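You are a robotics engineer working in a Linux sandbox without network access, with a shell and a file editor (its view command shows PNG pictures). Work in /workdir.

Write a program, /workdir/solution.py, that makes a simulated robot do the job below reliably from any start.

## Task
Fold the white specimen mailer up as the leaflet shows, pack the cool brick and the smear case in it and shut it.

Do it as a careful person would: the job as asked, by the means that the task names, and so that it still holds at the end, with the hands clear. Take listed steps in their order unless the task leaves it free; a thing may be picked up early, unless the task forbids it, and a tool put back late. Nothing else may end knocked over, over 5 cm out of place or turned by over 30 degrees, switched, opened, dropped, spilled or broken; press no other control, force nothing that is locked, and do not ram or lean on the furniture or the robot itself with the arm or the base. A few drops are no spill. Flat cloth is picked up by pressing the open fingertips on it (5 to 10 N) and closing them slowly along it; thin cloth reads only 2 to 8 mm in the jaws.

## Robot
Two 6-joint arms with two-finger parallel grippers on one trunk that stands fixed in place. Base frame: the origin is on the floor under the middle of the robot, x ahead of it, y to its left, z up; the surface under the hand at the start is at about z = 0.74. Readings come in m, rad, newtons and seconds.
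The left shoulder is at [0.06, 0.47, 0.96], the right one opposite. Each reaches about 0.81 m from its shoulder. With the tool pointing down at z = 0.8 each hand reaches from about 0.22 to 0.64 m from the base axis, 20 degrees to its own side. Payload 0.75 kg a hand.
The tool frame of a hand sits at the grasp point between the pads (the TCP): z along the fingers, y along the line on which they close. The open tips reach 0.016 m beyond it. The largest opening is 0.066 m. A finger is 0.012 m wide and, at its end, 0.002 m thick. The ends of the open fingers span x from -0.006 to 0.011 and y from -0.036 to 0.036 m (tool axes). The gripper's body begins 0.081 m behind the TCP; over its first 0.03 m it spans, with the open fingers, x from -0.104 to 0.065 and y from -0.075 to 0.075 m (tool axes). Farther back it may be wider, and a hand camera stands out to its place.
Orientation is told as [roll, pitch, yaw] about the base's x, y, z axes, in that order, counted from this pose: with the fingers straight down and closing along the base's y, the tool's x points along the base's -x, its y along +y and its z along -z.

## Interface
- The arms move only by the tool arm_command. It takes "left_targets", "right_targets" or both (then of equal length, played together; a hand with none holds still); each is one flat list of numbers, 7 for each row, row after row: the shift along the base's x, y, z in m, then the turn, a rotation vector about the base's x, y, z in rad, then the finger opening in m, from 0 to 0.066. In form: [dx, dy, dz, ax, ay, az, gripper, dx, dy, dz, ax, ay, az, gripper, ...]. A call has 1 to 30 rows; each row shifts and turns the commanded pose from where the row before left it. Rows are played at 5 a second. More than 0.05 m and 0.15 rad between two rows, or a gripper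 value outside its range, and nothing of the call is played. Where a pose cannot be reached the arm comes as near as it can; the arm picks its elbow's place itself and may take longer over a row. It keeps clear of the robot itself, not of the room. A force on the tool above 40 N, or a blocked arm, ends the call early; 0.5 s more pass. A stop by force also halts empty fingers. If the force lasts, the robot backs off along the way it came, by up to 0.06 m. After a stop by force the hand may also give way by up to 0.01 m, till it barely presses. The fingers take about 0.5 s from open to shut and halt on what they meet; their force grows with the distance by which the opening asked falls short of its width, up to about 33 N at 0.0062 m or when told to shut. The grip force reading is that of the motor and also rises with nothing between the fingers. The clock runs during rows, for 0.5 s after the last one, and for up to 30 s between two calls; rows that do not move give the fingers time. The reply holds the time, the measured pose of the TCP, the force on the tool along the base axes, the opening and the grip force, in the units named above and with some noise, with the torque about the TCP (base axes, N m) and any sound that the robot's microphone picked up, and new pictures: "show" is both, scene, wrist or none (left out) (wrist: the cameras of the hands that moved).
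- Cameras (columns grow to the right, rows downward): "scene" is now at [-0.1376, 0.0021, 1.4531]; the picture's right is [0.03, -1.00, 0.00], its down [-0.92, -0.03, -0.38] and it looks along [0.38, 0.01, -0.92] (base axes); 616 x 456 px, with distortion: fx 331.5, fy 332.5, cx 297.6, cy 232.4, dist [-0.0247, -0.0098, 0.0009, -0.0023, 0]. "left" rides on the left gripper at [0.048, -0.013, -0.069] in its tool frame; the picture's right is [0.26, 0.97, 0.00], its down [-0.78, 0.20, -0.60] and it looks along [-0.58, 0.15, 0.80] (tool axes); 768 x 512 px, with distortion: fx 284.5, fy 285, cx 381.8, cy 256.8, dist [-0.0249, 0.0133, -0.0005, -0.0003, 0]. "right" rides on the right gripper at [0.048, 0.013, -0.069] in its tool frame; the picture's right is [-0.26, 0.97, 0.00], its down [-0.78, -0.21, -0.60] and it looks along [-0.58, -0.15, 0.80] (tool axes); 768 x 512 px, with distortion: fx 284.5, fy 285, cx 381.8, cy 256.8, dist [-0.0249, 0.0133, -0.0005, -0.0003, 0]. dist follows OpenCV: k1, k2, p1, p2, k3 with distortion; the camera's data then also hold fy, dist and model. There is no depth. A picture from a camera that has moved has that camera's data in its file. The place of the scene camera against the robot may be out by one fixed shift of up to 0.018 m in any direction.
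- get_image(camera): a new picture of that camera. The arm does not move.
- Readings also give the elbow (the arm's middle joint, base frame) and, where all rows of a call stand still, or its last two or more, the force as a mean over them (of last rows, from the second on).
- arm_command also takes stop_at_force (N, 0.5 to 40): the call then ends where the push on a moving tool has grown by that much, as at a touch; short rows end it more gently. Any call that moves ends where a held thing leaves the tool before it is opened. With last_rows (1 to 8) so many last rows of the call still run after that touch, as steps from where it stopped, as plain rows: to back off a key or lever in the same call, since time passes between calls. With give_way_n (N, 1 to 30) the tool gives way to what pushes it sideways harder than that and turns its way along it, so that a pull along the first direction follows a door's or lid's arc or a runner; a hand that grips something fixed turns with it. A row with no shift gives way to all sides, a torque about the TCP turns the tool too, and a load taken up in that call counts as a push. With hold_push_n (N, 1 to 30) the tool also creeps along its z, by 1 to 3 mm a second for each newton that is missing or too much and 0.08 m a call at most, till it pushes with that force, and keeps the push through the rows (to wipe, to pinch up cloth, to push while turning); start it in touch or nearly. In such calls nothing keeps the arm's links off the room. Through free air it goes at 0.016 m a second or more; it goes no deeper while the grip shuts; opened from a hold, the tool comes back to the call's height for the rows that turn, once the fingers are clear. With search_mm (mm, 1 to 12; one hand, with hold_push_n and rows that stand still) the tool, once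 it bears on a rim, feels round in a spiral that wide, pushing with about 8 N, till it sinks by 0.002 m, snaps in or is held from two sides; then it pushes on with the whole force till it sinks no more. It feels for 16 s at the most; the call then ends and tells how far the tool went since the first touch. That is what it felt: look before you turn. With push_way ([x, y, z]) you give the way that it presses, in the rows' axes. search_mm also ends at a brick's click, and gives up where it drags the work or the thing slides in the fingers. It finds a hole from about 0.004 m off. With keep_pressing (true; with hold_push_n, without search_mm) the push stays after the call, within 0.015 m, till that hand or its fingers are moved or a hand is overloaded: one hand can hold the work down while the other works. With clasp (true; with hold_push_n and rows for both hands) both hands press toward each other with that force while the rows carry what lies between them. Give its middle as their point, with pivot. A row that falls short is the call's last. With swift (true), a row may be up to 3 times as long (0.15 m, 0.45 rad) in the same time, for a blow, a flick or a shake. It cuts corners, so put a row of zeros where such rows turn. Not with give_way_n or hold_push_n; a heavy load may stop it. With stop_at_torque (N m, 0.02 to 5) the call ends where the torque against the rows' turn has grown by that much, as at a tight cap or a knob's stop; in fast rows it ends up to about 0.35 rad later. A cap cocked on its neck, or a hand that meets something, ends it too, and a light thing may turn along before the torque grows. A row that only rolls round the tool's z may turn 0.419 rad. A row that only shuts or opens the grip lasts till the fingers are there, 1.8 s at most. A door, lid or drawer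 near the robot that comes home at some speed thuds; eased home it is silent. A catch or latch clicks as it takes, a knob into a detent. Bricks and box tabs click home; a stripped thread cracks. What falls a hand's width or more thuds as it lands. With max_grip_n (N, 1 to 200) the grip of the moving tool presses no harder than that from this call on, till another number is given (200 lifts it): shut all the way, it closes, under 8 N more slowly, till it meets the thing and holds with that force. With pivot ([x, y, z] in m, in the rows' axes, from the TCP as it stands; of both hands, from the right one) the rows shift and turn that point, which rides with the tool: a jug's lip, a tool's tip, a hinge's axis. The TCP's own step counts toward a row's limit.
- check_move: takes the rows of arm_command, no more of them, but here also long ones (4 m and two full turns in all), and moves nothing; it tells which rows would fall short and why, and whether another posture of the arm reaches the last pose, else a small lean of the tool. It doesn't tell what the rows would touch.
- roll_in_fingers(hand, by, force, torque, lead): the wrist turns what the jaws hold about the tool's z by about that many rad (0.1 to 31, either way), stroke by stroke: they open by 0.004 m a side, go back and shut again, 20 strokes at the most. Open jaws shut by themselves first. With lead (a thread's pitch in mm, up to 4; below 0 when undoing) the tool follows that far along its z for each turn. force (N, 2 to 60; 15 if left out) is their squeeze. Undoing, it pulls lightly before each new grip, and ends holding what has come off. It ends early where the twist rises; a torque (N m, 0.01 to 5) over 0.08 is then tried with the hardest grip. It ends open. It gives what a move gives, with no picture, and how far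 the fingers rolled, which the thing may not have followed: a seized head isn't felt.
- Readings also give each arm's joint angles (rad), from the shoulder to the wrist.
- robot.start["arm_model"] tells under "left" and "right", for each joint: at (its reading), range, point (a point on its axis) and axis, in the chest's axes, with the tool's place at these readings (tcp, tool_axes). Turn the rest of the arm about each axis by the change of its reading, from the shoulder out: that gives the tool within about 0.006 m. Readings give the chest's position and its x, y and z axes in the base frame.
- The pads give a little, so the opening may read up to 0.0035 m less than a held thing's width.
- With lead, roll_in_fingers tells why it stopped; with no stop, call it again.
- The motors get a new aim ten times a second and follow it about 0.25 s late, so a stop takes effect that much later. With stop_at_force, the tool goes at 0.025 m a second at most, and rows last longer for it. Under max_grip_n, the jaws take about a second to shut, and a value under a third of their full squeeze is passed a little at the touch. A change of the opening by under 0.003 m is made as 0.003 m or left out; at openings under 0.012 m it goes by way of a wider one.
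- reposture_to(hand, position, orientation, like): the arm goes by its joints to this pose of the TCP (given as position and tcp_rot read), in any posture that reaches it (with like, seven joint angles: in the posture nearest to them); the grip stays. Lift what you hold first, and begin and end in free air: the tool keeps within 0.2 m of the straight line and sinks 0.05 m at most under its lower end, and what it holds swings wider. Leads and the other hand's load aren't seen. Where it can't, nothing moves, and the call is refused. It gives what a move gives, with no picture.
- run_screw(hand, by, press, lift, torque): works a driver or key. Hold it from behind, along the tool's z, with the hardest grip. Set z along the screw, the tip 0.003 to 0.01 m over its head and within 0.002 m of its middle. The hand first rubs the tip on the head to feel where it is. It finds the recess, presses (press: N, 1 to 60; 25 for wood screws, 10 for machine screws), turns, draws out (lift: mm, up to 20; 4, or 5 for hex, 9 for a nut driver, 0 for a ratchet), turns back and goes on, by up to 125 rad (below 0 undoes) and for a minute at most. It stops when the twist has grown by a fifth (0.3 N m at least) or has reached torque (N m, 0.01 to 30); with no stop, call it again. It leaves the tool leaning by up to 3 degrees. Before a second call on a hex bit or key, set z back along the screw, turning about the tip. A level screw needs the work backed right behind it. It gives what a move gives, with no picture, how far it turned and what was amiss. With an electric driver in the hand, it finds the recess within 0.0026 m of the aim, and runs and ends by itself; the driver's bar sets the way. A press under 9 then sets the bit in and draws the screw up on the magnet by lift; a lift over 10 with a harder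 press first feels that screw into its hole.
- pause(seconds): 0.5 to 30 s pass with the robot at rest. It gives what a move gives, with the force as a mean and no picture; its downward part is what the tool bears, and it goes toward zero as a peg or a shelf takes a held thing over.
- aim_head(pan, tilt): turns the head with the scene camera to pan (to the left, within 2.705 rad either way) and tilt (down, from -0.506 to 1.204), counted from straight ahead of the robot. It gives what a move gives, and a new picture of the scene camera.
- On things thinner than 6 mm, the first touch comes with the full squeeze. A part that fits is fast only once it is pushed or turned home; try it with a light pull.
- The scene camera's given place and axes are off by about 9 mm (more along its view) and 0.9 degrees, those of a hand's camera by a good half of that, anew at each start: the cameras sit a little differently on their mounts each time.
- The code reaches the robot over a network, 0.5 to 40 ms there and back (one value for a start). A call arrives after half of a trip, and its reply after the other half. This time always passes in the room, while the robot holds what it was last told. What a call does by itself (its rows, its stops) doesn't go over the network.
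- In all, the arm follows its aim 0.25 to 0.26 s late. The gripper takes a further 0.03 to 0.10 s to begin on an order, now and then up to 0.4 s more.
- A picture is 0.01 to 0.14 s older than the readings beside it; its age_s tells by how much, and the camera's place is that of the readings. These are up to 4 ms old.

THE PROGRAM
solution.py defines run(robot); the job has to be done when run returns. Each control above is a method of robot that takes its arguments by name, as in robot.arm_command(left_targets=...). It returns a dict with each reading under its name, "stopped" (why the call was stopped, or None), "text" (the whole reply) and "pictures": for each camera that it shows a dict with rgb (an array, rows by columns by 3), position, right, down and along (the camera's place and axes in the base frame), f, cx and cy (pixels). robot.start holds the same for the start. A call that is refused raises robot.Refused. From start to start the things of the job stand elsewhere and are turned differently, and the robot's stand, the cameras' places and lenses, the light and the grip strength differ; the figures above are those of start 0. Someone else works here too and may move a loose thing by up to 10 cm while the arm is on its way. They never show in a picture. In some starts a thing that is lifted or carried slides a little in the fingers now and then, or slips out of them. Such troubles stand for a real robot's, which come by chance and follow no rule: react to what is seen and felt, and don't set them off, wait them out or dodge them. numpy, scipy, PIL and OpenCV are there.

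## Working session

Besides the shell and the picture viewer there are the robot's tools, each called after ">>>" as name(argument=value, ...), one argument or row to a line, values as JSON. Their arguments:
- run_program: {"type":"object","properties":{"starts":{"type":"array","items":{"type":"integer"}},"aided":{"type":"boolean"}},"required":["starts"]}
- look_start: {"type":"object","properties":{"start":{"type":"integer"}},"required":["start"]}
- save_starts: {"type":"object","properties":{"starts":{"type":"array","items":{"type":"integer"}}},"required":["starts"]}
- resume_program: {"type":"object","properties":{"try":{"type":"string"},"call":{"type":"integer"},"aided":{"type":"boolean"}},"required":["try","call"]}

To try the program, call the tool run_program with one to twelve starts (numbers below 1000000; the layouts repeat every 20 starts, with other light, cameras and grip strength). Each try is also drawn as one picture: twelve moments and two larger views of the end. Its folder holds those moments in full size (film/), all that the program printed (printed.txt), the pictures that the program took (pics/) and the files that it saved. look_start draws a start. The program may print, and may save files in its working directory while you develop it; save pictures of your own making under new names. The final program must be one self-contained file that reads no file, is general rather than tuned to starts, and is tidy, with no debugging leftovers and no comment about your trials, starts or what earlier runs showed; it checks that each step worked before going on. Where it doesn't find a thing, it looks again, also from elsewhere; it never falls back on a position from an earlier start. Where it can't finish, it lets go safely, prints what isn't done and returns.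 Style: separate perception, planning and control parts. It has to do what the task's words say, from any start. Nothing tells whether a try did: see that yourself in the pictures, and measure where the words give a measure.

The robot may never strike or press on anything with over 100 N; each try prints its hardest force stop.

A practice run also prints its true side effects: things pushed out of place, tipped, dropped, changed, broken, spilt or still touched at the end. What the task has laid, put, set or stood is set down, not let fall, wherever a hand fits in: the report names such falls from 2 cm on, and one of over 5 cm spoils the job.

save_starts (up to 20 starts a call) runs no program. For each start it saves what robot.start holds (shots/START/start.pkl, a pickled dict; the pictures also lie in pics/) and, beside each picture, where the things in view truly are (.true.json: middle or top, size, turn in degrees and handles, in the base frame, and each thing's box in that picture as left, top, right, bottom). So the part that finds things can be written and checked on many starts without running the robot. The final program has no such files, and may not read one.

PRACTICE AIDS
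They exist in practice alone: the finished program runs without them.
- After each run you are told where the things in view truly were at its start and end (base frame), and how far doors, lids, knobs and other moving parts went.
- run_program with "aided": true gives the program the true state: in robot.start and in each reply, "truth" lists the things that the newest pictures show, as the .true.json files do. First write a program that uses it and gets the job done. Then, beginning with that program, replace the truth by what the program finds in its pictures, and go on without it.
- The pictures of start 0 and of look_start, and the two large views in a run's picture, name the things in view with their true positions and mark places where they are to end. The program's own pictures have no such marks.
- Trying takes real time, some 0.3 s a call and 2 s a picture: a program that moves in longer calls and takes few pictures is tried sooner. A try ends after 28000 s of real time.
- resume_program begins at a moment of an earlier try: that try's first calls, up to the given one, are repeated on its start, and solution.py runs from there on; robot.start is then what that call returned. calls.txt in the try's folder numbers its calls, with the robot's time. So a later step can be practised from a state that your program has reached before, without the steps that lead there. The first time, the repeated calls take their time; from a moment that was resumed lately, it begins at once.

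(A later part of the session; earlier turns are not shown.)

>>> run_program(
  starts=[410,411,412,413,414,415,416,417,418,419,428,422],
)

```text
start 410: the program ran to its end; ended at 1578 s after 649 calls; force stops 0; side effects: none; picture: runs/118_start410/film.png
truly, at the start (base frame, m): white specimen mailer middle [0.331, -0.074, 0.741], turned -68.0 degrees; cool brick middle [0.456, 0.178, 0.748], turned -4.0 degrees; white specimen mailer inside top [0.334, -0.073, 0.743], turned -68.0 degrees; smear case middle [0.233, -0.435, 0.748], turned -73.0 degrees; white specimen mailer right inner wall middle [0.402, -0.252, 0.741], turned to 0.0 degrees (shut 90.0, open 0.0); white specimen mailer right wall top middle [0.391, -0.222, 0.741], turned to 0.0 degrees (shut 90.0, open 0.0); white specimen mailer right outer wall middle [0.378, -0.192, 0.741], turned to -0.0 degrees (shut 90.0, open 0.0); white specimen mailer right front ear middle [0.298, -0.217, 0.741], turned to -0.0 degrees (shut 90.0, open 0.0); white specimen mailer left outer wall middle [0.283, 0.044, 0.741], turned to -0.0 degrees (shut 90.0, open 0.0); white specimen mailer left wall top middle [0.271, 0.074, 0.741], turned to 0.0 degrees (shut 90.0, open 0.0); white specimen mailer left front ear middle [0.208, 0.005, 0.741], turned to -0.0 degrees (shut 90.0, open 0.0); white specimen mailer left inner wall middle [0.259, 0.104, 0.741], turned to 0.0 degrees (shut 90.0, open 0.0); white specimen mailer left back ear middle [0.364, 0.068, 0.741], turned to 0.0 degrees (shut 90.0, open 0.0); white specimen mailer right back ear middle [0.454, -0.154, 0.741], turned to 0.0 degrees (shut 90.0, open 0.0); white specimen mailer front wall middle [0.252, -0.106, 0.741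], turned to 0.0 degrees (shut 90.0, open 0.0); white specimen mailer back wall middle [0.41, -0.042, 0.741], turned to -0.0 degrees (shut 90.0, open 0.0)
truly, at the end (base frame, m): white specimen mailer middle [0.393, -0.003, 0.741], turned -91.0 degrees; white specimen mailer inside top [0.397, -0.003, 0.743], turned -91.0 degrees; white specimen mailer right wall top middle [0.391, -0.098, 0.799], turned to 91.3 degrees (shut 90.0, open 0.0); white specimen mailer left wall top middle [0.394, 0.092, 0.799], turned to 91.6 degrees (shut 90.0, open 0.0); white specimen mailer right outer wall middle [0.391, -0.101, 0.771], turned to 89.5 degrees (shut 90.0, open 0.0); white specimen mailer left front ear middle [0.362, 0.093, 0.77], turned to 89.5 degrees (shut 90.0, open 0.0); white specimen mailer left outer wall middle [0.394, 0.096, 0.771], turned to 89.5 degrees (shut 90.0, open 0.0); white specimen mailer right inner wall middle [0.391, -0.094, 0.771], turned to 87.9 degrees (shut 90.0, open 0.0); white specimen mailer right lid wing middle [0.391, -0.09, 0.776], turned to 91.0 degrees (shut 90.0, open 0.0); white specimen mailer left inner wall middle [0.394, 0.088, 0.771], turned to 87.7 degrees (shut 90.0, open 0.0); white specimen mailer left lid wing middle [0.394, 0.083, 0.776], turned to 92.6 degrees (shut 90.0, open 0.0)
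truly, parts that move: white specimen mailer right inner wall turns from 90 (shut) to 0 (open) degrees: 0 at the start, 0 to 109.8 on the way, 87.9 at the end; white specimen mailer right wall top turns from 90 (shut) to 0 (open) degrees: 0 at the start, 0 to 98.2 on the way, 91.3 at the end; white specimen mailer right outer wall turns from 90 (shut) to 0 (open) degrees: -0 at the start, -0 to 90.5 on the way, 89.5 at the end; white specimen mailer right front ear turns from 90 (shut) to 0 (open) degrees: -0 at the start, -27.9 to 152.8 on the way, 89.5 at the end; white specimen mailer left outer wall turns from 90 (shut) to 0 (open) degrees: -0 at the start, -3.1 to 90.5 on the way, 89.5 at the end; white specimen mailer left wall top turns from 90 (shut) to 0 (open) degrees: 0 at the start, -0.4 to 100 on the way, 91.6 at the end; white specimen mailer left front ear turns from 90 (shut) to 0 (open) degrees: -0 at the start, -27.9 to 150.8 on the way, 89.5 at the end; white specimen mailer left inner wall turns from 90 (shut) to 0 (open) degrees: 0 at the start, 0 to 104.4 on the way, 87.7 at the end
@341 make right wall AGAIN; @359 make right wall AGAIN; @387 make right wall AGAIN; @418 make left wall AGAIN; @436 make left wall AGAIN; @464 make left wall AGAIN; DONE

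start 411: the program ran to its end; ended at 1554 s after 626 calls; force stops 0; side effects: none; picture: runs/118_start411/film.png
truly, at the start (base frame, m): white specimen mailer middle [0.356, -0.022, 0.741], turned -120.0 degrees; cool brick middle [0.508, 0.377, 0.748], turned -9.0 degrees; white specimen mailer inside top [0.36, -0.024, 0.743], turned -120.0 degrees; smear case middle [0.465, -0.331, 0.748], turned -63.0 degrees; white specimen mailer left front ear middle [0.344, 0.124, 0.741], turned to -0.0 degrees (shut 90.0, open 0.0); white specimen mailer right outer wall middle [0.292, -0.132, 0.741], turned to -0.0 degrees (shut 90.0, open 0.0); white specimen mailer left outer wall middle [0.42, 0.088, 0.741], turned to -0.0 degrees (shut 90.0, open 0.0); white specimen mailer right wall top middle [0.276, -0.16, 0.741], turned to 0.0 degrees (shut 90.0, open 0.0); white specimen mailer right back ear middle [0.369, -0.168, 0.741], turned to 0.0 degrees (shut 90.0, open 0.0); white specimen mailer front wall middle [0.282, 0.021, 0.741], turned to 0.0 degrees (shut 90.0, open 0.0); white specimen mailer left wall top middle [0.436, 0.116, 0.741], turned to 0.0 degrees (shut 90.0, open 0.0); white specimen mailer right inner wall middle [0.26, -0.188, 0.741], turned to 0.0 degrees (shut 90.0, open 0.0); white specimen mailer left inner wall middle [0.452, 0.143, 0.741], turned to 0.0 degrees (shut 90.0, open 0.0); white specimen mailer right front ear middle [0.223, -0.084, 0.741], turned to -0.0 degrees (shut 90.0, open 0.0); white specimen mailer right lid wing middle [0.449, -0.201, 0.741], turned to 0.0 degrees (shut 90.0, open 0.0); white specimen mailer back wall middle [0.43, -0.065, 0.741], turned to -0.0 degrees (shut 90.0, open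 0.0)
truly, at the end (base frame, m): white specimen mailer middle [0.385, 0.002, 0.741], turned -90.0 degrees; white specimen mailer right wall top middle [0.386, -0.094, 0.799], turned to 90.7 degrees (shut 90.0, open 0.0); white specimen mailer left wall top middle [0.384, 0.097, 0.799], turned to 92.6 degrees (shut 90.0, open 0.0); white specimen mailer left front ear middle [0.352, 0.096, 0.77], turned to 89.5 degrees (shut 90.0, open 0.0); white specimen mailer right outer wall middle [0.386, -0.097, 0.771], turned to 89.5 degrees (shut 90.0, open 0.0); white specimen mailer left outer wall middle [0.384, 0.1, 0.771], turned to 89.5 degrees (shut 90.0, open 0.0); white specimen mailer right inner wall middle [0.386, -0.09, 0.771], turned to 88.6 degrees (shut 90.0, open 0.0); white specimen mailer left inner wall middle [0.384, 0.093, 0.771], turned to 86.7 degrees (shut 90.0, open 0.0); white specimen mailer right lid wing middle [0.386, -0.084, 0.776], turned to 93.6 degrees (shut 90.0, open 0.0); white specimen mailer left lid wing middle [0.384, 0.088, 0.776], turned to 92.1 degrees (shut 90.0, open 0.0)
truly, parts that move: white specimen mailer left front ear turns from 90 (shut) to 0 (open) degrees: -0 at the start, -26 to 149.4 on the way, 89.5 at the end; white specimen mailer right outer wall turns from 90 (shut) to 0 (open) degrees: -0 at the start, -0 to 90.5 on the way, 89.5 at the end; white specimen mailer left outer wall turns from 90 (shut) to 0 (open) degrees: -0 at the start, -2.4 to 90.5 on the way, 89.5 at the end; white specimen mailer right wall top turns from 90 (shut) to 0 (open) degrees: 0 at the start, 0 to 98.6 on the way, 90.7 at the end; white specimen mailer right back ear turns from 90 (shut) to 0 (open) degrees: 0 at the start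, -47 to 151.5 on the way, 89.5 at the end; white specimen mailer front wall turns from 90 (shut) to 0 (open) degrees: 0 at the start, 0 to 147.8 on the way, 89.1 at the end; white specimen mailer left wall top turns from 90 (shut) to 0 (open) degrees: 0 at the start, -0.4 to 99.9 on the way, 92.6 at the end; white specimen mailer right inner wall turns from 90 (shut) to 0 (open) degrees: 0 at the start, 0 to 110.5 on the way, 88.6 at the end
@337 make right wall AGAIN; @355 make right wall AGAIN; @383 make right wall AGAIN; @414 make left wall AGAIN; @432 make left wall AGAIN; @460 make left wall AGAIN; DONE

start 412: the program ran to its end; ended at 1440 s after 590 calls; force stops 0; side effects: none; picture: runs/118_start412/film.png
truly, at the start (base frame, m): white specimen mailer middle [0.336, 0.004, 0.741], turned -88.0 degrees; cool brick middle [0.305, 0.377, 0.748], turned -115.0 degrees; white specimen mailer inside top [0.34, 0.004, 0.743], turned -88.0 degrees; smear case middle [0.434, -0.285, 0.748], turned 118.0 degrees; white specimen mailer left inner wall middle [0.328, 0.195, 0.741], turned to 0.0 degrees (shut 90.0, open 0.0); white specimen mailer left wall top middle [0.329, 0.164, 0.741], turned to 0.0 degrees (shut 90.0, open 0.0); white specimen mailer right wall top middle [0.342, -0.156, 0.741], turned to 0.0 degrees (shut 90.0, open 0.0); white specimen mailer right outer wall middle [0.341, -0.123, 0.741], turned to -0.0 degrees (shut 90.0, open 0.0); white specimen mailer left outer wall middle [0.331, 0.131, 0.741], turned to -0.0 degrees (shut 90.0, open 0.0); white specimen mailer right inner wall middle [0.344, -0.188, 0.741], turned to 0.0 degrees (shut 90.0, open 0.0); white specimen mailer left back ear middle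 [0.415, 0.127, 0.741], turned to 0.0 degrees (shut 90.0, open 0.0); white specimen mailer right front ear middle [0.257, -0.119, 0.741], turned to -0.0 degrees (shut 90.0, open 0.0); white specimen mailer right back ear middle [0.425, -0.112, 0.741], turned to 0.0 degrees (shut 90.0, open 0.0); white specimen mailer left front ear middle [0.247, 0.12, 0.741], turned to -0.0 degrees (shut 90.0, open 0.0); white specimen mailer left lid wing middle [0.502, 0.119, 0.741], turned to 0.0 degrees (shut 90.0, open 0.0); white specimen mailer front wall middle [0.251, 0.0, 0.741], turned to 0.0 degrees (shut 90.0, open 0.0)
truly, at the end (base frame, m): white specimen mailer middle [0.389, -0.001, 0.741], turned -90.0 degrees; white specimen mailer right wall top middle [0.388, -0.096, 0.799], turned to 91.5 degrees (shut 90.0, open 0.0); white specimen mailer left wall top middle [0.389, 0.094, 0.799], turned to 92.7 degrees (shut 90.0, open 0.0); white specimen mailer left front ear middle [0.357, 0.094, 0.77], turned to 89.5 degrees (shut 90.0, open 0.0); white specimen mailer right outer wall middle [0.388, -0.1, 0.771], turned to 89.5 degrees (shut 90.0, open 0.0); white specimen mailer left outer wall middle [0.389, 0.097, 0.771], turned to 89.5 degrees (shut 90.0, open 0.0); white specimen mailer right inner wall middle [0.388, -0.093, 0.771], turned to 87.8 degrees (shut 90.0, open 0.0); white specimen mailer right lid wing middle [0.389, -0.088, 0.776], turned to 91.4 degrees (shut 90.0, open 0.0); white specimen mailer left inner wall middle [0.389, 0.09, 0.771], turned to 86.6 degrees (shut 90.0, open 0.0); white specimen mailer left lid wing middle [0.389, 0.085, 0.776], turned to 93.1 degrees (shut 90.0, open 0.0)
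truly, parts that move: white specimen mailer left inner wall turns from 90 (shut) to 0 (open) degrees: 0 at the start, 0 to 99.3 on the way, 86.6 at the end; white specimen mailer left wall top turns from 90 (shut) to 0 (open) degrees: 0 at the start, -0.4 to 99.6 on the way, 92.7 at the end; white specimen mailer right wall top turns from 90 (shut) to 0 (open) degrees: 0 at the start, 0 to 99.7 on the way, 91.5 at the end; white specimen mailer right outer wall turns from 90 (shut) to 0 (open) degrees: -0 at the start, -0 to 90.5 on the way, 89.5 at the end; white specimen mailer left outer wall turns from 90 (shut) to 0 (open) degrees: -0 at the start, -1.3 to 90.5 on the way, 89.5 at the end; white specimen mailer right inner wall turns from 90 (shut) to 0 (open) degrees: 0 at the start, -1 to 110.8 on the way, 87.8 at the end; white specimen mailer left back ear turns from 90 (shut) to 0 (open) degrees: 0 at the start, -58 to 153.4 on the way, 89.5 at the end; white specimen mailer right front ear turns from 90 (shut) to 0 (open) degrees: -0 at the start, -27.8 to 154.1 on the way, 89.6 at the end
@299 make right wall AGAIN; @317 make right wall AGAIN; @346 make right wall AGAIN; @377 make left wall AGAIN; @395 make left wall AGAIN; @423 make left wall AGAIN; DONE

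start 413: the program ran to its end; ended at 1570 s after 659 calls; force stops 0; side effects: none; picture: runs/118_start413/film.png
truly, at the start (base frame, m): white specimen mailer middle [0.358, 0.034, 0.741], turned -66.0 degrees; cool brick middle [0.367, 0.351, 0.748], turned 105.0 degrees; white specimen mailer inside top [0.361, 0.036, 0.743], turned -66.0 degrees; smear case middle [0.52, -0.235, 0.748], turned 52.0 degrees; white specimen mailer right wall top middle [0.422, -0.112, 0.741], turned to 0.0 degrees (shut 90.0, open 0.0); white specimen mailer right inner wall middle [0.435, -0.141, 0.741], turned to 0.0 degrees (shut 90.0, open 0.0); white specimen mailer right outer wall middle [0.409, -0.083, 0.741], turned to -0.0 degrees (shut 90.0, open 0.0); white specimen mailer right front ear middle [0.329, -0.11, 0.741], turned to -0.0 degrees (shut 90.0, open 0.0); white specimen mailer right back ear middle [0.483, -0.042, 0.741], turned to 0.0 degrees (shut 90.0, open 0.0); white specimen mailer left back ear middle [0.386, 0.178, 0.741], turned to 0.0 degrees (shut 90.0, open 0.0); white specimen mailer front wall middle [0.28, 0.0, 0.741], turned to 0.0 degrees (shut 90.0, open 0.0); white specimen mailer left wall top middle [0.293, 0.18, 0.741], turned to 0.0 degrees (shut 90.0, open 0.0); white specimen mailer left outer wall middle [0.306, 0.151, 0.741], turned to -0.0 degrees (shut 90.0, open 0.0); white specimen mailer left inner wall middle [0.28, 0.209, 0.741], turned to 0.0 degrees (shut 90.0, open 0.0); white specimen mailer left lid wing middle [0.47, 0.202, 0.741], turned to 0.0 degrees (shut 90.0, open 0.0); white specimen mailer back wall middle [0.436, 0.069, 0.741], turned to -0.0 degrees (shut 90.0, open 0.0)
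truly, at the end (base frame, m): white specimen mailer middle [0.393, 0.0, 0.741], turned -90.0 degrees; white specimen mailer left wall top middle [0.394, 0.095, 0.799], turned to 92.1 degrees (shut 90.0, open 0.0); white specimen mailer right wall top middle [0.393, -0.095, 0.799], turned to 91.4 degrees (shut 90.0, open 0.0); white specimen mailer left front ear middle [0.362, 0.095, 0.77], turned to 89.5 degrees (shut 90.0, open 0.0); white specimen mailer left outer wall middle [0.394, 0.098, 0.771], turned to 89.5 degrees (shut 90.0, open 0.0); white specimen mailer right outer wall middle [0.393, -0.099, 0.771], turned to 89.5 degrees (shut 90.0, open 0.0); white specimen mailer left inner wall middle [0.394, 0.091, 0.771], turned to 87.2 degrees (shut 90.0, open 0.0); white specimen mailer left lid wing middle [0.394, 0.087, 0.776], turned to 90.6 degrees (shut 90.0, open 0.0); white specimen mailer right inner wall middle [0.393, -0.091, 0.771], turned to 87.9 degrees (shut 90.0, open 0.0); white specimen mailer right lid wing middle [0.393, -0.086, 0.776], turned to 92.6 degrees (shut 90.0, open 0.0)
truly, parts that move: white specimen mailer right wall top turns from 90 (shut) to 0 (open) degrees: 0 at the start, 0 to 99.7 on the way, 91.4 at the end; white specimen mailer right inner wall turns from 90 (shut) to 0 (open) degrees: 0 at the start, 0 to 110.8 on the way, 87.9 at the end; white specimen mailer right outer wall turns from 90 (shut) to 0 (open) degrees: -0 at the start, -0 to 90.4 on the way, 89.5 at the end; white specimen mailer right front ear turns from 90 (shut) to 0 (open) degrees: -0 at the start, -25.7 to 151.9 on the way, 89.5 at the end; white specimen mailer right back ear turns from 90 (shut) to 0 (open) degrees: 0 at the start, -70.5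 to 152.7 on the way, 89.5 at the end; white specimen mailer left back ear turns from 90 (shut) to 0 (open) degrees: 0 at the start, -70.5 to 154.3 on the way, 89.5 at the end; white specimen mailer front wall turns from 90 (shut) to 0 (open) degrees: 0 at the start, 0 to 147.6 on the way, 89.1 at the end; white specimen mailer left wall top turns from 90 (shut) to 0 (open) degrees: 0 at the start, -0.4 to 100.5 on the way, 92.1 at the end
@356 make right wall AGAIN; @374 make right wall AGAIN; @402 make right wall AGAIN; @434 make left wall AGAIN; @452 make left wall AGAIN; @482 make left wall AGAIN; DONE

start 414: the program ran to its end; ended at 1539 s after 628 calls; force stops 0; side effects: none; picture: runs/118_start414/film.png
truly, at the start (base frame, m): white specimen mailer middle [0.302, 0.115, 0.741], turned -104.0 degrees; cool brick middle [0.362, 0.418, 0.748], turned -9.0 degrees; white specimen mailer inside top [0.306, 0.114, 0.743], turned -104.0 degrees; smear case middle [0.296, -0.359, 0.748], turned -59.0 degrees; white specimen mailer right back ear middle [0.356, -0.021, 0.741], turned to 0.0 degrees (shut 90.0, open 0.0); white specimen mailer right outer wall middle [0.272, -0.009, 0.741], turned to -0.0 degrees (shut 90.0, open 0.0); white specimen mailer right wall top middle [0.264, -0.04, 0.741], turned to 0.0 degrees (shut 90.0, open 0.0); white specimen mailer right lid wing middle [0.442, -0.03, 0.741], turned to 0.0 degrees (shut 90.0, open 0.0); white specimen mailer right inner wall middle [0.257, -0.071, 0.741], turned to 0.0 degrees (shut 90.0, open 0.0); white specimen mailer back wall middle [0.385, 0.095, 0.741], turned to -0.0 degrees (shut 90.0, open 0.0); white specimen mailer lid middle [0.467, 0.075, 0.741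], turned to -0.0 degrees (shut 90.0, open 0.0); white specimen mailer left inner wall middle [0.347, 0.301, 0.741], turned to 0.0 degrees (shut 90.0, open 0.0); white specimen mailer left wall top middle [0.339, 0.27, 0.741], turned to 0.0 degrees (shut 90.0, open 0.0); white specimen mailer left outer wall middle [0.332, 0.239, 0.741], turned to -0.0 degrees (shut 90.0, open 0.0); white specimen mailer left back ear middle [0.412, 0.212, 0.741], turned to 0.0 degrees (shut 90.0, open 0.0); white specimen mailer front wall middle [0.219, 0.135, 0.741], turned to 0.0 degrees (shut 90.0, open 0.0)
truly, at the end (base frame, m): white specimen mailer middle [0.386, -0.011, 0.741], turned -92.0 degrees; white specimen mailer right wall top middle [0.383, -0.106, 0.799], turned to 92.1 degrees (shut 90.0, open 0.0); white specimen mailer right outer wall middle [0.383, -0.11, 0.771], turned to 89.5 degrees (shut 90.0, open 0.0); white specimen mailer left wall top middle [0.389, 0.084, 0.799], turned to 92.4 degrees (shut 90.0, open 0.0); white specimen mailer right inner wall middle [0.384, -0.102, 0.771], turned to 87.2 degrees (shut 90.0, open 0.0); white specimen mailer right lid wing middle [0.384, -0.097, 0.776], turned to 92.8 degrees (shut 90.0, open 0.0); white specimen mailer left front ear middle [0.357, 0.085, 0.77], turned to 89.5 degrees (shut 90.0, open 0.0); white specimen mailer left outer wall middle [0.389, 0.087, 0.771], turned to 89.5 degrees (shut 90.0, open 0.0); white specimen mailer left inner wall middle [0.389, 0.08, 0.771], turned to 86.9 degrees (shut 90.0, open 0.0); white specimen mailer left lid wing middle [0.389, 0.075, 0.776], turned to 92.2 degrees (shut 90.0, open 0.0); white specimen mailer lid middle [0.387, -0.011, 0.797], turned to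 91.1 degrees (shut 90.0, open 0.0)
truly, parts that move: white specimen mailer right back ear turns from 90 (shut) to 0 (open) degrees: 0 at the start, -49.1 to 152.3 on the way, 89.5 at the end; white specimen mailer right outer wall turns from 90 (shut) to 0 (open) degrees: -0 at the start, -0 to 90.5 on the way, 89.5 at the end; white specimen mailer right wall top turns from 90 (shut) to 0 (open) degrees: 0 at the start, 0 to 97.7 on the way, 92.1 at the end; white specimen mailer right lid wing turns from 90 (shut) to 0 (open) degrees: 0 at the start, -6.1 to 158.3 on the way, 92.8 at the end; white specimen mailer right inner wall turns from 90 (shut) to 0 (open) degrees: 0 at the start, 0 to 110.1 on the way, 87.2 at the end; white specimen mailer back wall turns from 90 (shut) to 0 (open) degrees: -0 at the start, -0 to 91.3 on the way, 91.3 at the end; white specimen mailer lid turns from 90 (shut) to 0 (open) degrees: -0 at the start, -54 to 91.1 on the way, 91.1 at the end; white specimen mailer left inner wall turns from 90 (shut) to 0 (open) degrees: 0 at the start, -1.1 to 109 on the way, 86.9 at the end
@331 make right wall AGAIN; @349 make right wall AGAIN; @377 make right wall AGAIN; @408 make left wall AGAIN; @426 make left wall AGAIN; @456 make left wall AGAIN; DONE

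start 415: the program ran to its end; ended at 1504 s after 624 calls; force stops 0; side effects: none; picture: runs/118_start415/film.png
truly, at the start (base frame, m): white specimen mailer middle [0.341, -0.029, 0.741], turned -115.0 degrees; cool brick middle [0.514, 0.294, 0.748], turned -173.0 degrees; white specimen mailer inside top [0.344, -0.031, 0.743], turned -115.0 degrees; smear case middle [0.393, -0.319, 0.748], turned 136.0 degrees; white specimen mailer left front ear middle [0.316, 0.115, 0.741], turned to -0.0 degrees (shut 90.0, open 0.0); white specimen mailer left outer wall middle [0.395, 0.086, 0.741], turned to -0.0 degrees (shut 90.0, open 0.0); white specimen mailer left wall top middle [0.409, 0.115, 0.741], turned to 0.0 degrees (shut 90.0, open 0.0); white specimen mailer left inner wall middle [0.423, 0.144, 0.741], turned to 0.0 degrees (shut 90.0, open 0.0); white specimen mailer front wall middle [0.264, 0.007, 0.741], turned to 0.0 degrees (shut 90.0, open 0.0); white specimen mailer left back ear middle [0.468, 0.043, 0.741], turned to 0.0 degrees (shut 90.0, open 0.0); white specimen mailer back wall middle [0.418, -0.066, 0.741], turned to -0.0 degrees (shut 90.0, open 0.0); white specimen mailer left lid wing middle [0.541, -0.005, 0.741], turned to 0.0 degrees (shut 90.0, open 0.0); white specimen mailer right back ear middle [0.365, -0.174, 0.741], turned to 0.0 degrees (shut 90.0, open 0.0); white specimen mailer right front ear middle [0.213, -0.101, 0.741], turned to -0.0 degrees (shut 90.0, open 0.0); white specimen mailer right wall top middle [0.272, -0.174, 0.741], turned to 0.0 degrees (shut 90.0, open 0.0); white specimen mailer right inner wall middle [0.258, -0.202, 0.741], turned to 0.0 degrees (shut 90.0, open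 0.0)
truly, at the end (base frame, m): white specimen mailer middle [0.39, -0.003, 0.741], turned -91.0 degrees; white specimen mailer right wall top middle [0.388, -0.098, 0.799], turned to 91.8 degrees (shut 90.0, open 0.0); white specimen mailer left wall top middle [0.392, 0.093, 0.799], turned to 91.7 degrees (shut 90.0, open 0.0); white specimen mailer left front ear middle [0.36, 0.093, 0.77], turned to 89.5 degrees (shut 90.0, open 0.0); white specimen mailer right outer wall middle [0.388, -0.101, 0.771], turned to 89.5 degrees (shut 90.0, open 0.0); white specimen mailer left outer wall middle [0.392, 0.096, 0.771], turned to 89.5 degrees (shut 90.0, open 0.0); white specimen mailer right inner wall middle [0.388, -0.094, 0.771], turned to 87.5 degrees (shut 90.0, open 0.0); white specimen mailer right lid wing middle [0.389, -0.09, 0.776], turned to 88.9 degrees (shut 90.0, open 0.0); white specimen mailer left inner wall middle [0.392, 0.089, 0.771], turned to 87.6 degrees (shut 90.0, open 0.0); white specimen mailer left lid wing middle [0.392, 0.083, 0.776], turned to 93.2 degrees (shut 90.0, open 0.0)
truly, parts that move: white specimen mailer left front ear turns from 90 (shut) to 0 (open) degrees: -0 at the start, -26.9 to 153.4 on the way, 89.5 at the end; white specimen mailer left outer wall turns from 90 (shut) to 0 (open) degrees: -0 at the start, -3.9 to 90.5 on the way, 89.5 at the end; white specimen mailer left wall top turns from 90 (shut) to 0 (open) degrees: 0 at the start, -0.5 to 100.4 on the way, 91.7 at the end; white specimen mailer left inner wall turns from 90 (shut) to 0 (open) degrees: 0 at the start, 0 to 106.6 on the way, 87.6 at the end; white specimen mailer front wall turns from 90 (shut) to 0 (open) degrees: 0 at the start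, 0 to 148.1 on the way, 89.1 at the end; white specimen mailer left back ear turns from 90 (shut) to 0 (open) degrees: 0 at the start, -66.4 to 152 on the way, 89.5 at the end; white specimen mailer back wall turns from 90 (shut) to 0 (open) degrees: -0 at the start, -0 to 91.3 on the way, 91.3 at the end; white specimen mailer left lid wing turns from 90 (shut) to 0 (open) degrees: 0 at the start, 0 to 158.5 on the way, 93.2 at the end
@329 make right wall AGAIN; @347 make right wall AGAIN; @376 make right wall AGAIN; @408 make left wall AGAIN; @426 make left wall AGAIN; @455 make left wall AGAIN; DONE

start 416: the program ran to its end; ended at 1516 s after 622 calls; force stops 0; side effects: none; picture: runs/118_start416/film.png
truly, at the start (base frame, m): white specimen mailer middle [0.357, -0.165, 0.741], turned -99.0 degrees; cool brick middle [0.434, 0.214, 0.748], turned -1.0 degrees; white specimen mailer inside top [0.361, -0.166, 0.743], turned -99.0 degrees; smear case middle [0.419, -0.454, 0.748], turned 26.0 degrees; white specimen mailer left front ear middle [0.292, -0.034, 0.741], turned to -0.0 degrees (shut 90.0, open 0.0); white specimen mailer left inner wall middle [0.386, 0.024, 0.741], turned to 0.0 degrees (shut 90.0, open 0.0); white specimen mailer left wall top middle [0.381, -0.007, 0.741], turned to 0.0 degrees (shut 90.0, open 0.0); white specimen mailer left outer wall middle [0.376, -0.039, 0.741], turned to -0.0 degrees (shut 90.0, open 0.0); white specimen mailer right back ear middle [0.422, -0.297, 0.741], turned to 0.0 degrees (shut 90.0, open 0.0); white specimen mailer right wall top middle [0.333, -0.324, 0.741], turned to 0.0 degrees (shut 90.0, open 0.0); white specimen mailer right inner wall middle [0.329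, -0.355, 0.741], turned to 0.0 degrees (shut 90.0, open 0.0); white specimen mailer right outer wall middle [0.338, -0.292, 0.741], turned to -0.0 degrees (shut 90.0, open 0.0); white specimen mailer right lid wing middle [0.509, -0.298, 0.741], turned to 0.0 degrees (shut 90.0, open 0.0); white specimen mailer front wall middle [0.273, -0.153, 0.741], turned to 0.0 degrees (shut 90.0, open 0.0); white specimen mailer left back ear middle [0.458, -0.06, 0.741], turned to 0.0 degrees (shut 90.0, open 0.0); white specimen mailer back wall middle [0.442, -0.178, 0.741], turned to -0.0 degrees (shut 90.0, open 0.0)
truly, at the end (base frame, m): white specimen mailer middle [0.399, -0.005, 0.741], turned -91.0 degrees; white specimen mailer right wall top middle [0.397, -0.1, 0.799], turned to 91.7 degrees (shut 90.0, open 0.0); white specimen mailer left wall top middle [0.402, 0.09, 0.799], turned to 91.8 degrees (shut 90.0, open 0.0); white specimen mailer right outer wall middle [0.397, -0.104, 0.771], turned to 89.5 degrees (shut 90.0, open 0.0); white specimen mailer left front ear middle [0.37, 0.091, 0.77], turned to 89.5 degrees (shut 90.0, open 0.0); white specimen mailer right inner wall middle [0.397, -0.096, 0.771], turned to 87.6 degrees (shut 90.0, open 0.0); white specimen mailer left outer wall middle [0.402, 0.093, 0.771], turned to 89.5 degrees (shut 90.0, open 0.0); white specimen mailer right lid wing middle [0.398, -0.091, 0.776], turned to 93.4 degrees (shut 90.0, open 0.0); white specimen mailer left inner wall middle [0.402, 0.086, 0.771], turned to 87.5 degrees (shut 90.0, open 0.0); white specimen mailer left lid wing middle [0.402, 0.08, 0.776], turned to 93.7 degrees (shut 90.0, open 0.0)
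truly, parts that move: white specimen mailer left front ear turns from 90 (shut) to 0 (open) degrees: -0 at the start, -27.6 to 153.1 on the way, 89.5 at the end; white specimen mailer left inner wall turns from 90 (shut) to 0 (open) degrees: 0 at the start, 0 to 106.8 on the way, 87.5 at the end; white specimen mailer left wall top turns from 90 (shut) to 0 (open) degrees: 0 at the start, -0.4 to 99 on the way, 91.8 at the end; white specimen mailer left outer wall turns from 90 (shut) to 0 (open) degrees: -0 at the start, -3.9 to 90.5 on the way, 89.5 at the end; white specimen mailer right back ear turns from 90 (shut) to 0 (open) degrees: 0 at the start, -57.3 to 152.5 on the way, 89.5 at the end; white specimen mailer right wall top turns from 90 (shut) to 0 (open) degrees: 0 at the start, 0 to 100.2 on the way, 91.7 at the end; white specimen mailer right inner wall turns from 90 (shut) to 0 (open) degrees: 0 at the start, -1.2 to 109.8 on the way, 87.6 at the end; white specimen mailer right outer wall turns from 90 (shut) to 0 (open) degrees: -0 at the start, -0 to 90.4 on the way, 89.5 at the end
@325 make right wall AGAIN; @343 make right wall AGAIN; @371 make right wall AGAIN; @402 make left wall AGAIN; @420 make left wall AGAIN; @448 make left wall AGAIN; DONE

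start 417: the program ran to its end; ended at 1553 s after 647 calls; force stops 0; side effects: none; picture: runs/118_start417/film.png
truly, at the start (base frame, m): white specimen mailer middle [0.294, -0.061, 0.741], turned -69.0 degrees; cool brick middle [0.379, 0.278, 0.748], turned -39.0 degrees; white specimen mailer inside top [0.298, -0.06, 0.743], turned -69.0 degrees; smear case middle [0.309, -0.39, 0.748], turned -35.0 degrees; white specimen mailer right inner wall middle [0.362, -0.24, 0.741], turned to 0.0 degrees (shut 90.0, open 0.0); white specimen mailer right wall top middle [0.35, -0.21, 0.741], turned to 0.0 degrees (shut 90.0, open 0.0); white specimen mailer right outer wall middle [0.339, -0.18, 0.741], turned to -0.0 degrees (shut 90.0, open 0.0); white specimen mailer left wall top middle [0.237, 0.089, 0.741], turned to 0.0 degrees (shut 90.0, open 0.0); white specimen mailer left outer wall middle [0.249, 0.058, 0.741], turned to -0.0 degrees (shut 90.0, open 0.0); white specimen mailer left inner wall middle [0.226, 0.118, 0.741], turned to 0.0 degrees (shut 90.0, open 0.0); white specimen mailer left back ear middle [0.33, 0.081, 0.741], turned to 0.0 degrees (shut 90.0, open 0.0); white specimen mailer right back ear middle [0.415, -0.143, 0.741], turned to 0.0 degrees (shut 90.0, open 0.0); white specimen mailer right front ear middle [0.258, -0.203, 0.741], turned to -0.0 degrees (shut 90.0, open 0.0); white specimen mailer left front ear middle [0.173, 0.021, 0.741], turned to -0.0 degrees (shut 90.0, open 0.0); white specimen mailer left lid wing middle [0.415, 0.101, 0.741], turned to 0.0 degrees (shut 90.0, open 0.0); white specimen mailer back wall middle [0.374, -0.031, 0.741], turned to -0.0 degrees (shut 90.0, open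 0.0)
truly, at the end (base frame, m): white specimen mailer middle [0.399, 0.0, 0.741], turned -90.0 degrees; white specimen mailer right wall top middle [0.399, -0.095, 0.799], turned to 91.9 degrees (shut 90.0, open 0.0); white specimen mailer left wall top middle [0.398, 0.095, 0.799], turned to 91.2 degrees (shut 90.0, open 0.0); white specimen mailer right outer wall middle [0.399, -0.099, 0.771], turned to 89.5 degrees (shut 90.0, open 0.0); white specimen mailer left front ear middle [0.366, 0.095, 0.77], turned to 89.5 degrees (shut 90.0, open 0.0); white specimen mailer right inner wall middle [0.399, -0.092, 0.771], turned to 87.4 degrees (shut 90.0, open 0.0); white specimen mailer right lid wing middle [0.4, -0.086, 0.776], turned to 91.8 degrees (shut 90.0, open 0.0); white specimen mailer left outer wall middle [0.398, 0.098, 0.771], turned to 89.5 degrees (shut 90.0, open 0.0); white specimen mailer left inner wall middle [0.398, 0.091, 0.771], turned to 88.1 degrees (shut 90.0, open 0.0); white specimen mailer left lid wing middle [0.399, 0.086, 0.776], turned to 91.9 degrees (shut 90.0, open 0.0)
truly, parts that move: white specimen mailer right inner wall turns from 90 (shut) to 0 (open) degrees: 0 at the start, -0.1 to 108.9 on the way, 87.4 at the end; white specimen mailer right wall top turns from 90 (shut) to 0 (open) degrees: 0 at the start, -0.1 to 99.3 on the way, 91.9 at the end; white specimen mailer right outer wall turns from 90 (shut) to 0 (open) degrees: -0 at the start, -0 to 90.4 on the way, 89.5 at the end; white specimen mailer left wall top turns from 90 (shut) to 0 (open) degrees: 0 at the start, -0.4 to 99.2 on the way, 91.2 at the end; white specimen mailer left outer wall turns from 90 (shut) to 0 (open) degrees: -0 at the start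, -2.1 to 90.5 on the way, 89.5 at the end; white specimen mailer left inner wall turns from 90 (shut) to 0 (open) degrees: 0 at the start, 0 to 110.7 on the way, 88.1 at the end; white specimen mailer left back ear turns from 90 (shut) to 0 (open) degrees: 0 at the start, -63.7 to 153 on the way, 89.5 at the end; white specimen mailer right back ear turns from 90 (shut) to 0 (open) degrees: 0 at the start, -63.7 to 151 on the way, 89.5 at the end
@193 fold back wall up AGAIN; @334 make right wall AGAIN; @352 make right wall AGAIN; @380 make right wall AGAIN; @412 make left wall AGAIN; @430 make left wall AGAIN; @458 make left wall AGAIN; Setback while trying to pack the smear case: the smear case is not in the jaws; @501 pack smear case AGAIN; DONE

start 418: the program ran to its end; ended at 1409 s after 598 calls; force stops 0; side effects: none; picture: runs/118_start418/film.png
truly, at the start (base frame, m): white specimen mailer middle [0.352, 0.012, 0.741], turned -95.0 degrees; cool brick middle [0.354, 0.312, 0.748], turned -92.0 degrees; white specimen mailer inside top [0.356, 0.012, 0.743], turned -95.0 degrees; smear case middle [0.352, -0.381, 0.748], turned -63.0 degrees; white specimen mailer right wall top middle [0.338, -0.147, 0.741], turned to 0.0 degrees (shut 90.0, open 0.0); white specimen mailer right inner wall middle [0.335, -0.179, 0.741], turned to 0.0 degrees (shut 90.0, open 0.0); white specimen mailer left wall top middle [0.367, 0.172, 0.741], turned to 0.0 degrees (shut 90.0, open 0.0); white specimen mailer left front ear middle [0.279, 0.139, 0.741], turned to -0.0 degrees (shut 90.0, open 0.0); white specimen mailer left outer wall middle [0.364, 0.139, 0.741], turned to -0.0 degrees (shut 90.0, open 0.0); white specimen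 mailer right outer wall middle [0.341, -0.115, 0.741], turned to -0.0 degrees (shut 90.0, open 0.0); white specimen mailer left inner wall middle [0.37, 0.203, 0.741], turned to 0.0 degrees (shut 90.0, open 0.0); white specimen mailer right front ear middle [0.258, -0.099, 0.741], turned to -0.0 degrees (shut 90.0, open 0.0); white specimen mailer right back ear middle [0.426, -0.114, 0.741], turned to 0.0 degrees (shut 90.0, open 0.0); white specimen mailer left back ear middle [0.447, 0.124, 0.741], turned to 0.0 degrees (shut 90.0, open 0.0); white specimen mailer front wall middle [0.268, 0.02, 0.741], turned to 0.0 degrees (shut 90.0, open 0.0); white specimen mailer back wall middle [0.438, 0.005, 0.741], turned to -0.0 degrees (shut 90.0, open 0.0)
truly, at the end (base frame, m): white specimen mailer middle [0.396, -0.002, 0.741], turned -90.0 degrees; white specimen mailer left wall top middle [0.396, 0.094, 0.799], turned to 92.7 degrees (shut 90.0, open 0.0); white specimen mailer right wall top middle [0.397, -0.097, 0.799], turned to 91.4 degrees (shut 90.0, open 0.0); white specimen mailer left front ear middle [0.364, 0.093, 0.77], turned to 89.5 degrees (shut 90.0, open 0.0); white specimen mailer left outer wall middle [0.396, 0.097, 0.771], turned to 89.5 degrees (shut 90.0, open 0.0); white specimen mailer right outer wall middle [0.397, -0.1, 0.771], turned to 89.5 degrees (shut 90.0, open 0.0); white specimen mailer left inner wall middle [0.396, 0.09, 0.771], turned to 86.6 degrees (shut 90.0, open 0.0); white specimen mailer right inner wall middle [0.397, -0.093, 0.771], turned to 87.9 degrees (shut 90.0, open 0.0); white specimen mailer left lid wing middle [0.396, 0.084, 0.776], turned to 92.6 degrees (shut 90.0, open 0.0); white specimen mailer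 right lid wing middle [0.397, -0.088, 0.776], turned to 92.0 degrees (shut 90.0, open 0.0)
truly, parts that move: white specimen mailer right wall top turns from 90 (shut) to 0 (open) degrees: 0 at the start, 0 to 99.2 on the way, 91.4 at the end; white specimen mailer right inner wall turns from 90 (shut) to 0 (open) degrees: 0 at the start, -0.1 to 99.4 on the way, 87.9 at the end; white specimen mailer left wall top turns from 90 (shut) to 0 (open) degrees: 0 at the start, -0.4 to 99.9 on the way, 92.7 at the end; white specimen mailer left front ear turns from 90 (shut) to 0 (open) degrees: -0 at the start, -25.9 to 151.7 on the way, 89.5 at the end; white specimen mailer left outer wall turns from 90 (shut) to 0 (open) degrees: -0 at the start, -2.5 to 90.5 on the way, 89.5 at the end; white specimen mailer right outer wall turns from 90 (shut) to 0 (open) degrees: -0 at the start, -0 to 90.5 on the way, 89.5 at the end; white specimen mailer left inner wall turns from 90 (shut) to 0 (open) degrees: 0 at the start, 0 to 106.4 on the way, 86.6 at the end; white specimen mailer right front ear turns from 90 (shut) to 0 (open) degrees: -0 at the start, -25.9 to 153.7 on the way, 89.5 at the end
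@290 make right wall AGAIN; @308 make right wall AGAIN; @336 make right wall AGAIN; @368 make left wall AGAIN; @386 make left wall AGAIN; @416 make left wall AGAIN; DONE

start 419: the program ran to its end; ended at 1469 s after 614 calls; force stops 1, the hardest at 40 N; side effects: none; picture: runs/118_start419/film.png
truly, at the start (base frame, m): white specimen mailer middle [0.337, 0.028, 0.741], turned -74.0 degrees; cool brick middle [0.399, 0.341, 0.748], turned -61.0 degrees; white specimen mailer inside top [0.341, 0.03, 0.743], turned -74.0 degrees; smear case middle [0.315, -0.299, 0.748], turned -8.0 degrees; white specimen mailer left back ear middle [0.384, 0.167, 0.741], turned to 0.0 degrees (shut 90.0, open 0.0); white specimen mailer left wall top middle [0.292, 0.182, 0.741], turned to 0.0 degrees (shut 90.0, open 0.0); white specimen mailer left outer wall middle [0.301, 0.151, 0.741], turned to -0.0 degrees (shut 90.0, open 0.0); white specimen mailer left inner wall middle [0.283, 0.212, 0.741], turned to 0.0 degrees (shut 90.0, open 0.0); white specimen mailer right front ear middle [0.29, -0.11, 0.741], turned to -0.0 degrees (shut 90.0, open 0.0); white specimen mailer right outer wall middle [0.373, -0.094, 0.741], turned to -0.0 degrees (shut 90.0, open 0.0); white specimen mailer right wall top middle [0.382, -0.125, 0.741], turned to 0.0 degrees (shut 90.0, open 0.0); white specimen mailer left lid wing middle [0.47, 0.18, 0.741], turned to 0.0 degrees (shut 90.0, open 0.0); white specimen mailer right inner wall middle [0.391, -0.156, 0.741], turned to 0.0 degrees (shut 90.0, open 0.0); white specimen mailer back wall middle [0.419, 0.052, 0.741], turned to -0.0 degrees (shut 90.0, open 0.0); white specimen mailer right back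 ear middle [0.451, -0.063, 0.741], turned to 0.0 degrees (shut 90.0, open 0.0); white specimen mailer left front ear middle [0.223, 0.12, 0.741], turned to -0.0 degrees (shut 90.0, open 0.0)
truly, at the end (base frame, m): white specimen mailer middle [0.392, -0.003, 0.741], turned -89.0 degrees; white specimen mailer inside top [0.396, -0.003, 0.743], turned -89.0 degrees; white specimen mailer right wall top middle [0.394, -0.098, 0.799], turned to 92.1 degrees (shut 90.0, open 0.0); white specimen mailer left wall top middle [0.391, 0.093, 0.799], turned to 91.7 degrees (shut 90.0, open 0.0); white specimen mailer left front ear middle [0.359, 0.092, 0.77], turned to 89.5 degrees (shut 90.0, open 0.0); white specimen mailer right outer wall middle [0.394, -0.101, 0.771], turned to 89.5 degrees (shut 90.0, open 0.0); white specimen mailer left outer wall middle [0.391, 0.096, 0.771], turned to 89.5 degrees (shut 90.0, open 0.0); white specimen mailer right inner wall middle [0.394, -0.094, 0.771], turned to 87.2 degrees (shut 90.0, open 0.0); white specimen mailer right lid wing middle [0.394, -0.089, 0.776], turned to 92.1 degrees (shut 90.0, open 0.0); white specimen mailer left inner wall middle [0.391, 0.089, 0.771], turned to 87.6 degrees (shut 90.0, open 0.0); white specimen mailer left lid wing middle [0.391, 0.083, 0.776], turned to 92.7 degrees (shut 90.0, open 0.0)
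truly, parts that move: white specimen mailer left back ear turns from 90 (shut) to 0 (open) degrees: 0 at the start, -50.8 to 151.8 on the way, 89.5 at the end; white specimen mailer left wall top turns from 90 (shut) to 0 (open) degrees: 0 at the start, -0.4 to 99.4 on the way, 91.7 at the end; white specimen mailer left outer wall turns from 90 (shut) to 0 (open) degrees: -0 at the start, -2.6 to 90.5 on the way, 89.5 at the end; white specimen mailer left inner wall turns from 90 (shut) to 0 (open) degrees: 0 at the start, 0 to 98.2 on the way, 87.6 at the end; white specimen mailer right front ear turns from 90 (shut) to 0 (open) degrees: -0 at the start, -26.4 to 153.2 on the way, 89.6 at the end; white specimen mailer right outer wall turns from 90 (shut) to 0 (open) degrees: -0 at the start, -0 to 90.5 on the way, 89.5 at the end; white specimen mailer right wall top turns from 90 (shut) to 0 (open) degrees: 0 at the start, 0 to 98.9 on the way, 92.1 at the end; white specimen mailer left lid wing turns from 90 (shut) to 0 (open) degrees: 0 at the start, -0.1 to 157.1 on the way, 92.7 at the end
@311 make right wall AGAIN; @329 make right wall AGAIN; @357 make right wall AGAIN; @389 make left wall AGAIN; @407 make left wall AGAIN; @435 make left wall AGAIN; Setback while trying to pack the cool brick: stopped in row 7 (left hand): the force on the tool passed its limit at 40 N (the readings are from after the stop); @457 pack cool brick AGAIN; DONE

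start 428: the program ran to its end; ended at 1479 s after 624 calls; force stops 1, the hardest at 40 N; side effects: none; picture: runs/118_start428/film.png
truly, at the start (base frame, m): white specimen mailer middle [0.27, -0.028, 0.741], turned -74.0 degrees; cool brick middle [0.23, 0.35, 0.748], turned -82.0 degrees; white specimen mailer inside top [0.274, -0.026, 0.743], turned -74.0 degrees; smear case middle [0.459, -0.21, 0.748], turned -139.0 degrees; white specimen mailer right back ear middle [0.384, -0.119, 0.741], turned to 0.0 degrees (shut 90.0, open 0.0); white specimen mailer right outer wall middle [0.305, -0.15, 0.741], turned to -0.0 degrees (shut 90.0, open 0.0); white specimen mailer right wall top middle [0.314, -0.181, 0.741], turned to 0.0 degrees (shut 90.0, open 0.0); white specimen mailer back wall middle [0.352, -0.004, 0.741], turned to -0.0 degrees (shut 90.0, open 0.0); white specimen mailer left lid wing middle [0.403, 0.124, 0.741], turned to 0.0 degrees (shut 90.0, open 0.0); white specimen mailer right inner wall middle [0.323, -0.212, 0.741], turned to 0.0 degrees (shut 90.0, open 0.0); white specimen mailer left back ear middle [0.317, 0.111, 0.741], turned to 0.0 degrees (shut 90.0, open 0.0); white specimen mailer right lid wing middle [0.463, -0.085, 0.741], turned to 0.0 degrees (shut 90.0, open 0.0); white specimen mailer right front ear middle [0.222, -0.166, 0.741], turned to -0.0 degrees (shut 90.0, open 0.0); white specimen mailer lid middle [0.433, 0.019, 0.741], turned to -0.0 degrees (shut 90.0, open 0.0); white specimen mailer front wall middle [0.188, -0.051, 0.741], turned to 0.0 degrees (shut 90.0, open 0.0); white specimen mailer left inner wall middle [0.217, 0.157, 0.741], turned to 0.0 degrees (shut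 90.0, open 0.0)
truly, at the end (base frame, m): white specimen mailer middle [0.397, -0.008, 0.741], turned -90.0 degrees; white specimen mailer right wall top middle [0.398, -0.104, 0.799], turned to 92.4 degrees (shut 90.0, open 0.0); white specimen mailer left wall top middle [0.396, 0.087, 0.799], turned to 92.0 degrees (shut 90.0, open 0.0); white specimen mailer right outer wall middle [0.398, -0.107, 0.771], turned to 89.5 degrees (shut 90.0, open 0.0); white specimen mailer left front ear middle [0.364, 0.086, 0.77], turned to 89.5 degrees (shut 90.0, open 0.0); white specimen mailer right inner wall middle [0.398, -0.1, 0.771], turned to 86.9 degrees (shut 90.0, open 0.0); white specimen mailer right lid wing middle [0.398, -0.095, 0.776], turned to 91.4 degrees (shut 90.0, open 0.0); white specimen mailer left outer wall middle [0.396, 0.09, 0.771], turned to 89.5 degrees (shut 90.0, open 0.0); white specimen mailer left inner wall middle [0.396, 0.083, 0.771], turned to 87.3 degrees (shut 90.0, open 0.0); white specimen mailer left lid wing middle [0.397, 0.077, 0.776], turned to 93.8 degrees (shut 90.0, open 0.0)
truly, parts that move: white specimen mailer right back ear turns from 90 (shut) to 0 (open) degrees: 0 at the start, -65.6 to 154.9 on the way, 89.5 at the end; white specimen mailer right outer wall turns from 90 (shut) to 0 (open) degrees: -0 at the start, -0 to 90.5 on the way, 89.5 at the end; white specimen mailer right wall top turns from 90 (shut) to 0 (open) degrees: 0 at the start, 0 to 99.1 on the way, 92.4 at the end; white specimen mailer back wall turns from 90 (shut) to 0 (open) degrees: -0 at the start, -0 to 91.3 on the way, 91.3 at the end; white specimen mailer left lid wing turns from 90 (shut) to 0 (open) degrees: 0 at the start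, 0 to 159.2 on the way, 93.8 at the end; white specimen mailer right inner wall turns from 90 (shut) to 0 (open) degrees: 0 at the start, 0 to 108 on the way, 86.9 at the end; white specimen mailer left back ear turns from 90 (shut) to 0 (open) degrees: 0 at the start, -65.6 to 154.1 on the way, 89.5 at the end; white specimen mailer right lid wing turns from 90 (shut) to 0 (open) degrees: 0 at the start, -4.4 to 155.6 on the way, 91.4 at the end
@308 make right wall AGAIN; @326 make right wall AGAIN; @355 make right wall AGAIN; @386 make left wall AGAIN; @404 make left wall AGAIN; @422 make left wall AGAIN; @451 make left wall AGAIN; DONE

start 422: the program ran to its end; ended at 1457 s after 607 calls; force stops 0; side effects: none; picture: runs/118_start422/film.png
truly, at the start (base frame, m): white specimen mailer middle [0.336, -0.038, 0.741], turned -115.0 degrees; cool brick middle [0.499, 0.292, 0.748], turned -20.0 degrees; white specimen mailer inside top [0.339, -0.04, 0.743], turned -115.0 degrees; smear case middle [0.372, -0.388, 0.748], turned -65.0 degrees; white specimen mailer left front ear middle [0.31, 0.106, 0.741], turned to -0.0 degrees (shut 90.0, open 0.0); white specimen mailer right back ear middle [0.361, -0.183, 0.741], turned to 0.0 degrees (shut 90.0, open 0.0); white specimen mailer left outer wall middle [0.389, 0.077, 0.741], turned to -0.0 degrees (shut 90.0, open 0.0); white specimen mailer left wall top middle [0.403, 0.106, 0.741], turned to 0.0 degrees (shut 90.0, open 0.0); white specimen mailer left inner wall middle [0.417, 0.135, 0.741], turned to 0.0 degrees (shut 90.0, open 0.0); white specimen mailer right inner wall middle [0.255, -0.212, 0.741], turned to 0.0 degrees (shut 90.0, open 0.0); white specimen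 mailer right wall top middle [0.268, -0.183, 0.741], turned to 0.0 degrees (shut 90.0, open 0.0); white specimen mailer right lid wing middle [0.444, -0.209, 0.741], turned to 0.0 degrees (shut 90.0, open 0.0); white specimen mailer right outer wall middle [0.282, -0.154, 0.741], turned to -0.0 degrees (shut 90.0, open 0.0); white specimen mailer front wall middle [0.258, -0.002, 0.741], turned to 0.0 degrees (shut 90.0, open 0.0); white specimen mailer left back ear middle [0.462, 0.035, 0.741], turned to 0.0 degrees (shut 90.0, open 0.0); white specimen mailer back wall middle [0.413, -0.075, 0.741], turned to -0.0 degrees (shut 90.0, open 0.0)
truly, at the end (base frame, m): white specimen mailer middle [0.402, 0.001, 0.741], turned -90.0 degrees; white specimen mailer right wall top middle [0.402, -0.094, 0.799], turned to 91.5 degrees (shut 90.0, open 0.0); white specimen mailer left wall top middle [0.402, 0.096, 0.799], turned to 91.8 degrees (shut 90.0, open 0.0); white specimen mailer left front ear middle [0.37, 0.096, 0.77], turned to 89.5 degrees (shut 90.0, open 0.0); white specimen mailer right outer wall middle [0.402, -0.098, 0.771], turned to 89.5 degrees (shut 90.0, open 0.0); white specimen mailer left outer wall middle [0.402, 0.099, 0.771], turned to 89.5 degrees (shut 90.0, open 0.0); white specimen mailer right inner wall middle [0.402, -0.091, 0.771], turned to 87.8 degrees (shut 90.0, open 0.0); white specimen mailer left inner wall middle [0.402, 0.092, 0.771], turned to 87.5 degrees (shut 90.0, open 0.0); white specimen mailer left lid wing middle [0.403, 0.088, 0.776], turned to 90.7 degrees (shut 90.0, open 0.0); white specimen mailer right lid wing middle [0.403, -0.085, 0.776], turned to 92.2 degrees (shut 90.0, open 0.0)
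truly, parts that move: white specimen mailer left front ear turns from 90 (shut) to 0 (open) degrees: -0 at the start, -27.7 to 151.7 on the way, 89.5 at the end; white specimen mailer right back ear turns from 90 (shut) to 0 (open) degrees: 0 at the start, -42.7 to 153.2 on the way, 89.5 at the end; white specimen mailer left outer wall turns from 90 (shut) to 0 (open) degrees: -0 at the start, -3.7 to 90.4 on the way, 89.5 at the end; white specimen mailer left wall top turns from 90 (shut) to 0 (open) degrees: 0 at the start, -0.4 to 99.7 on the way, 91.8 at the end; white specimen mailer left inner wall turns from 90 (shut) to 0 (open) degrees: 0 at the start, 0 to 110.3 on the way, 87.5 at the end; white specimen mailer right inner wall turns from 90 (shut) to 0 (open) degrees: 0 at the start, 0 to 109.5 on the way, 87.8 at the end; white specimen mailer right wall top turns from 90 (shut) to 0 (open) degrees: 0 at the start, 0 to 99.1 on the way, 91.5 at the end; white specimen mailer right lid wing turns from 90 (shut) to 0 (open) degrees: 0 at the start, -5.6 to 156.3 on the way, 92.2 at the end
@315 make right wall AGAIN; @333 make right wall AGAIN; @362 make right wall AGAIN; @393 make left wall AGAIN; @411 make left wall AGAIN; @439 make left wall AGAIN; DONE
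```

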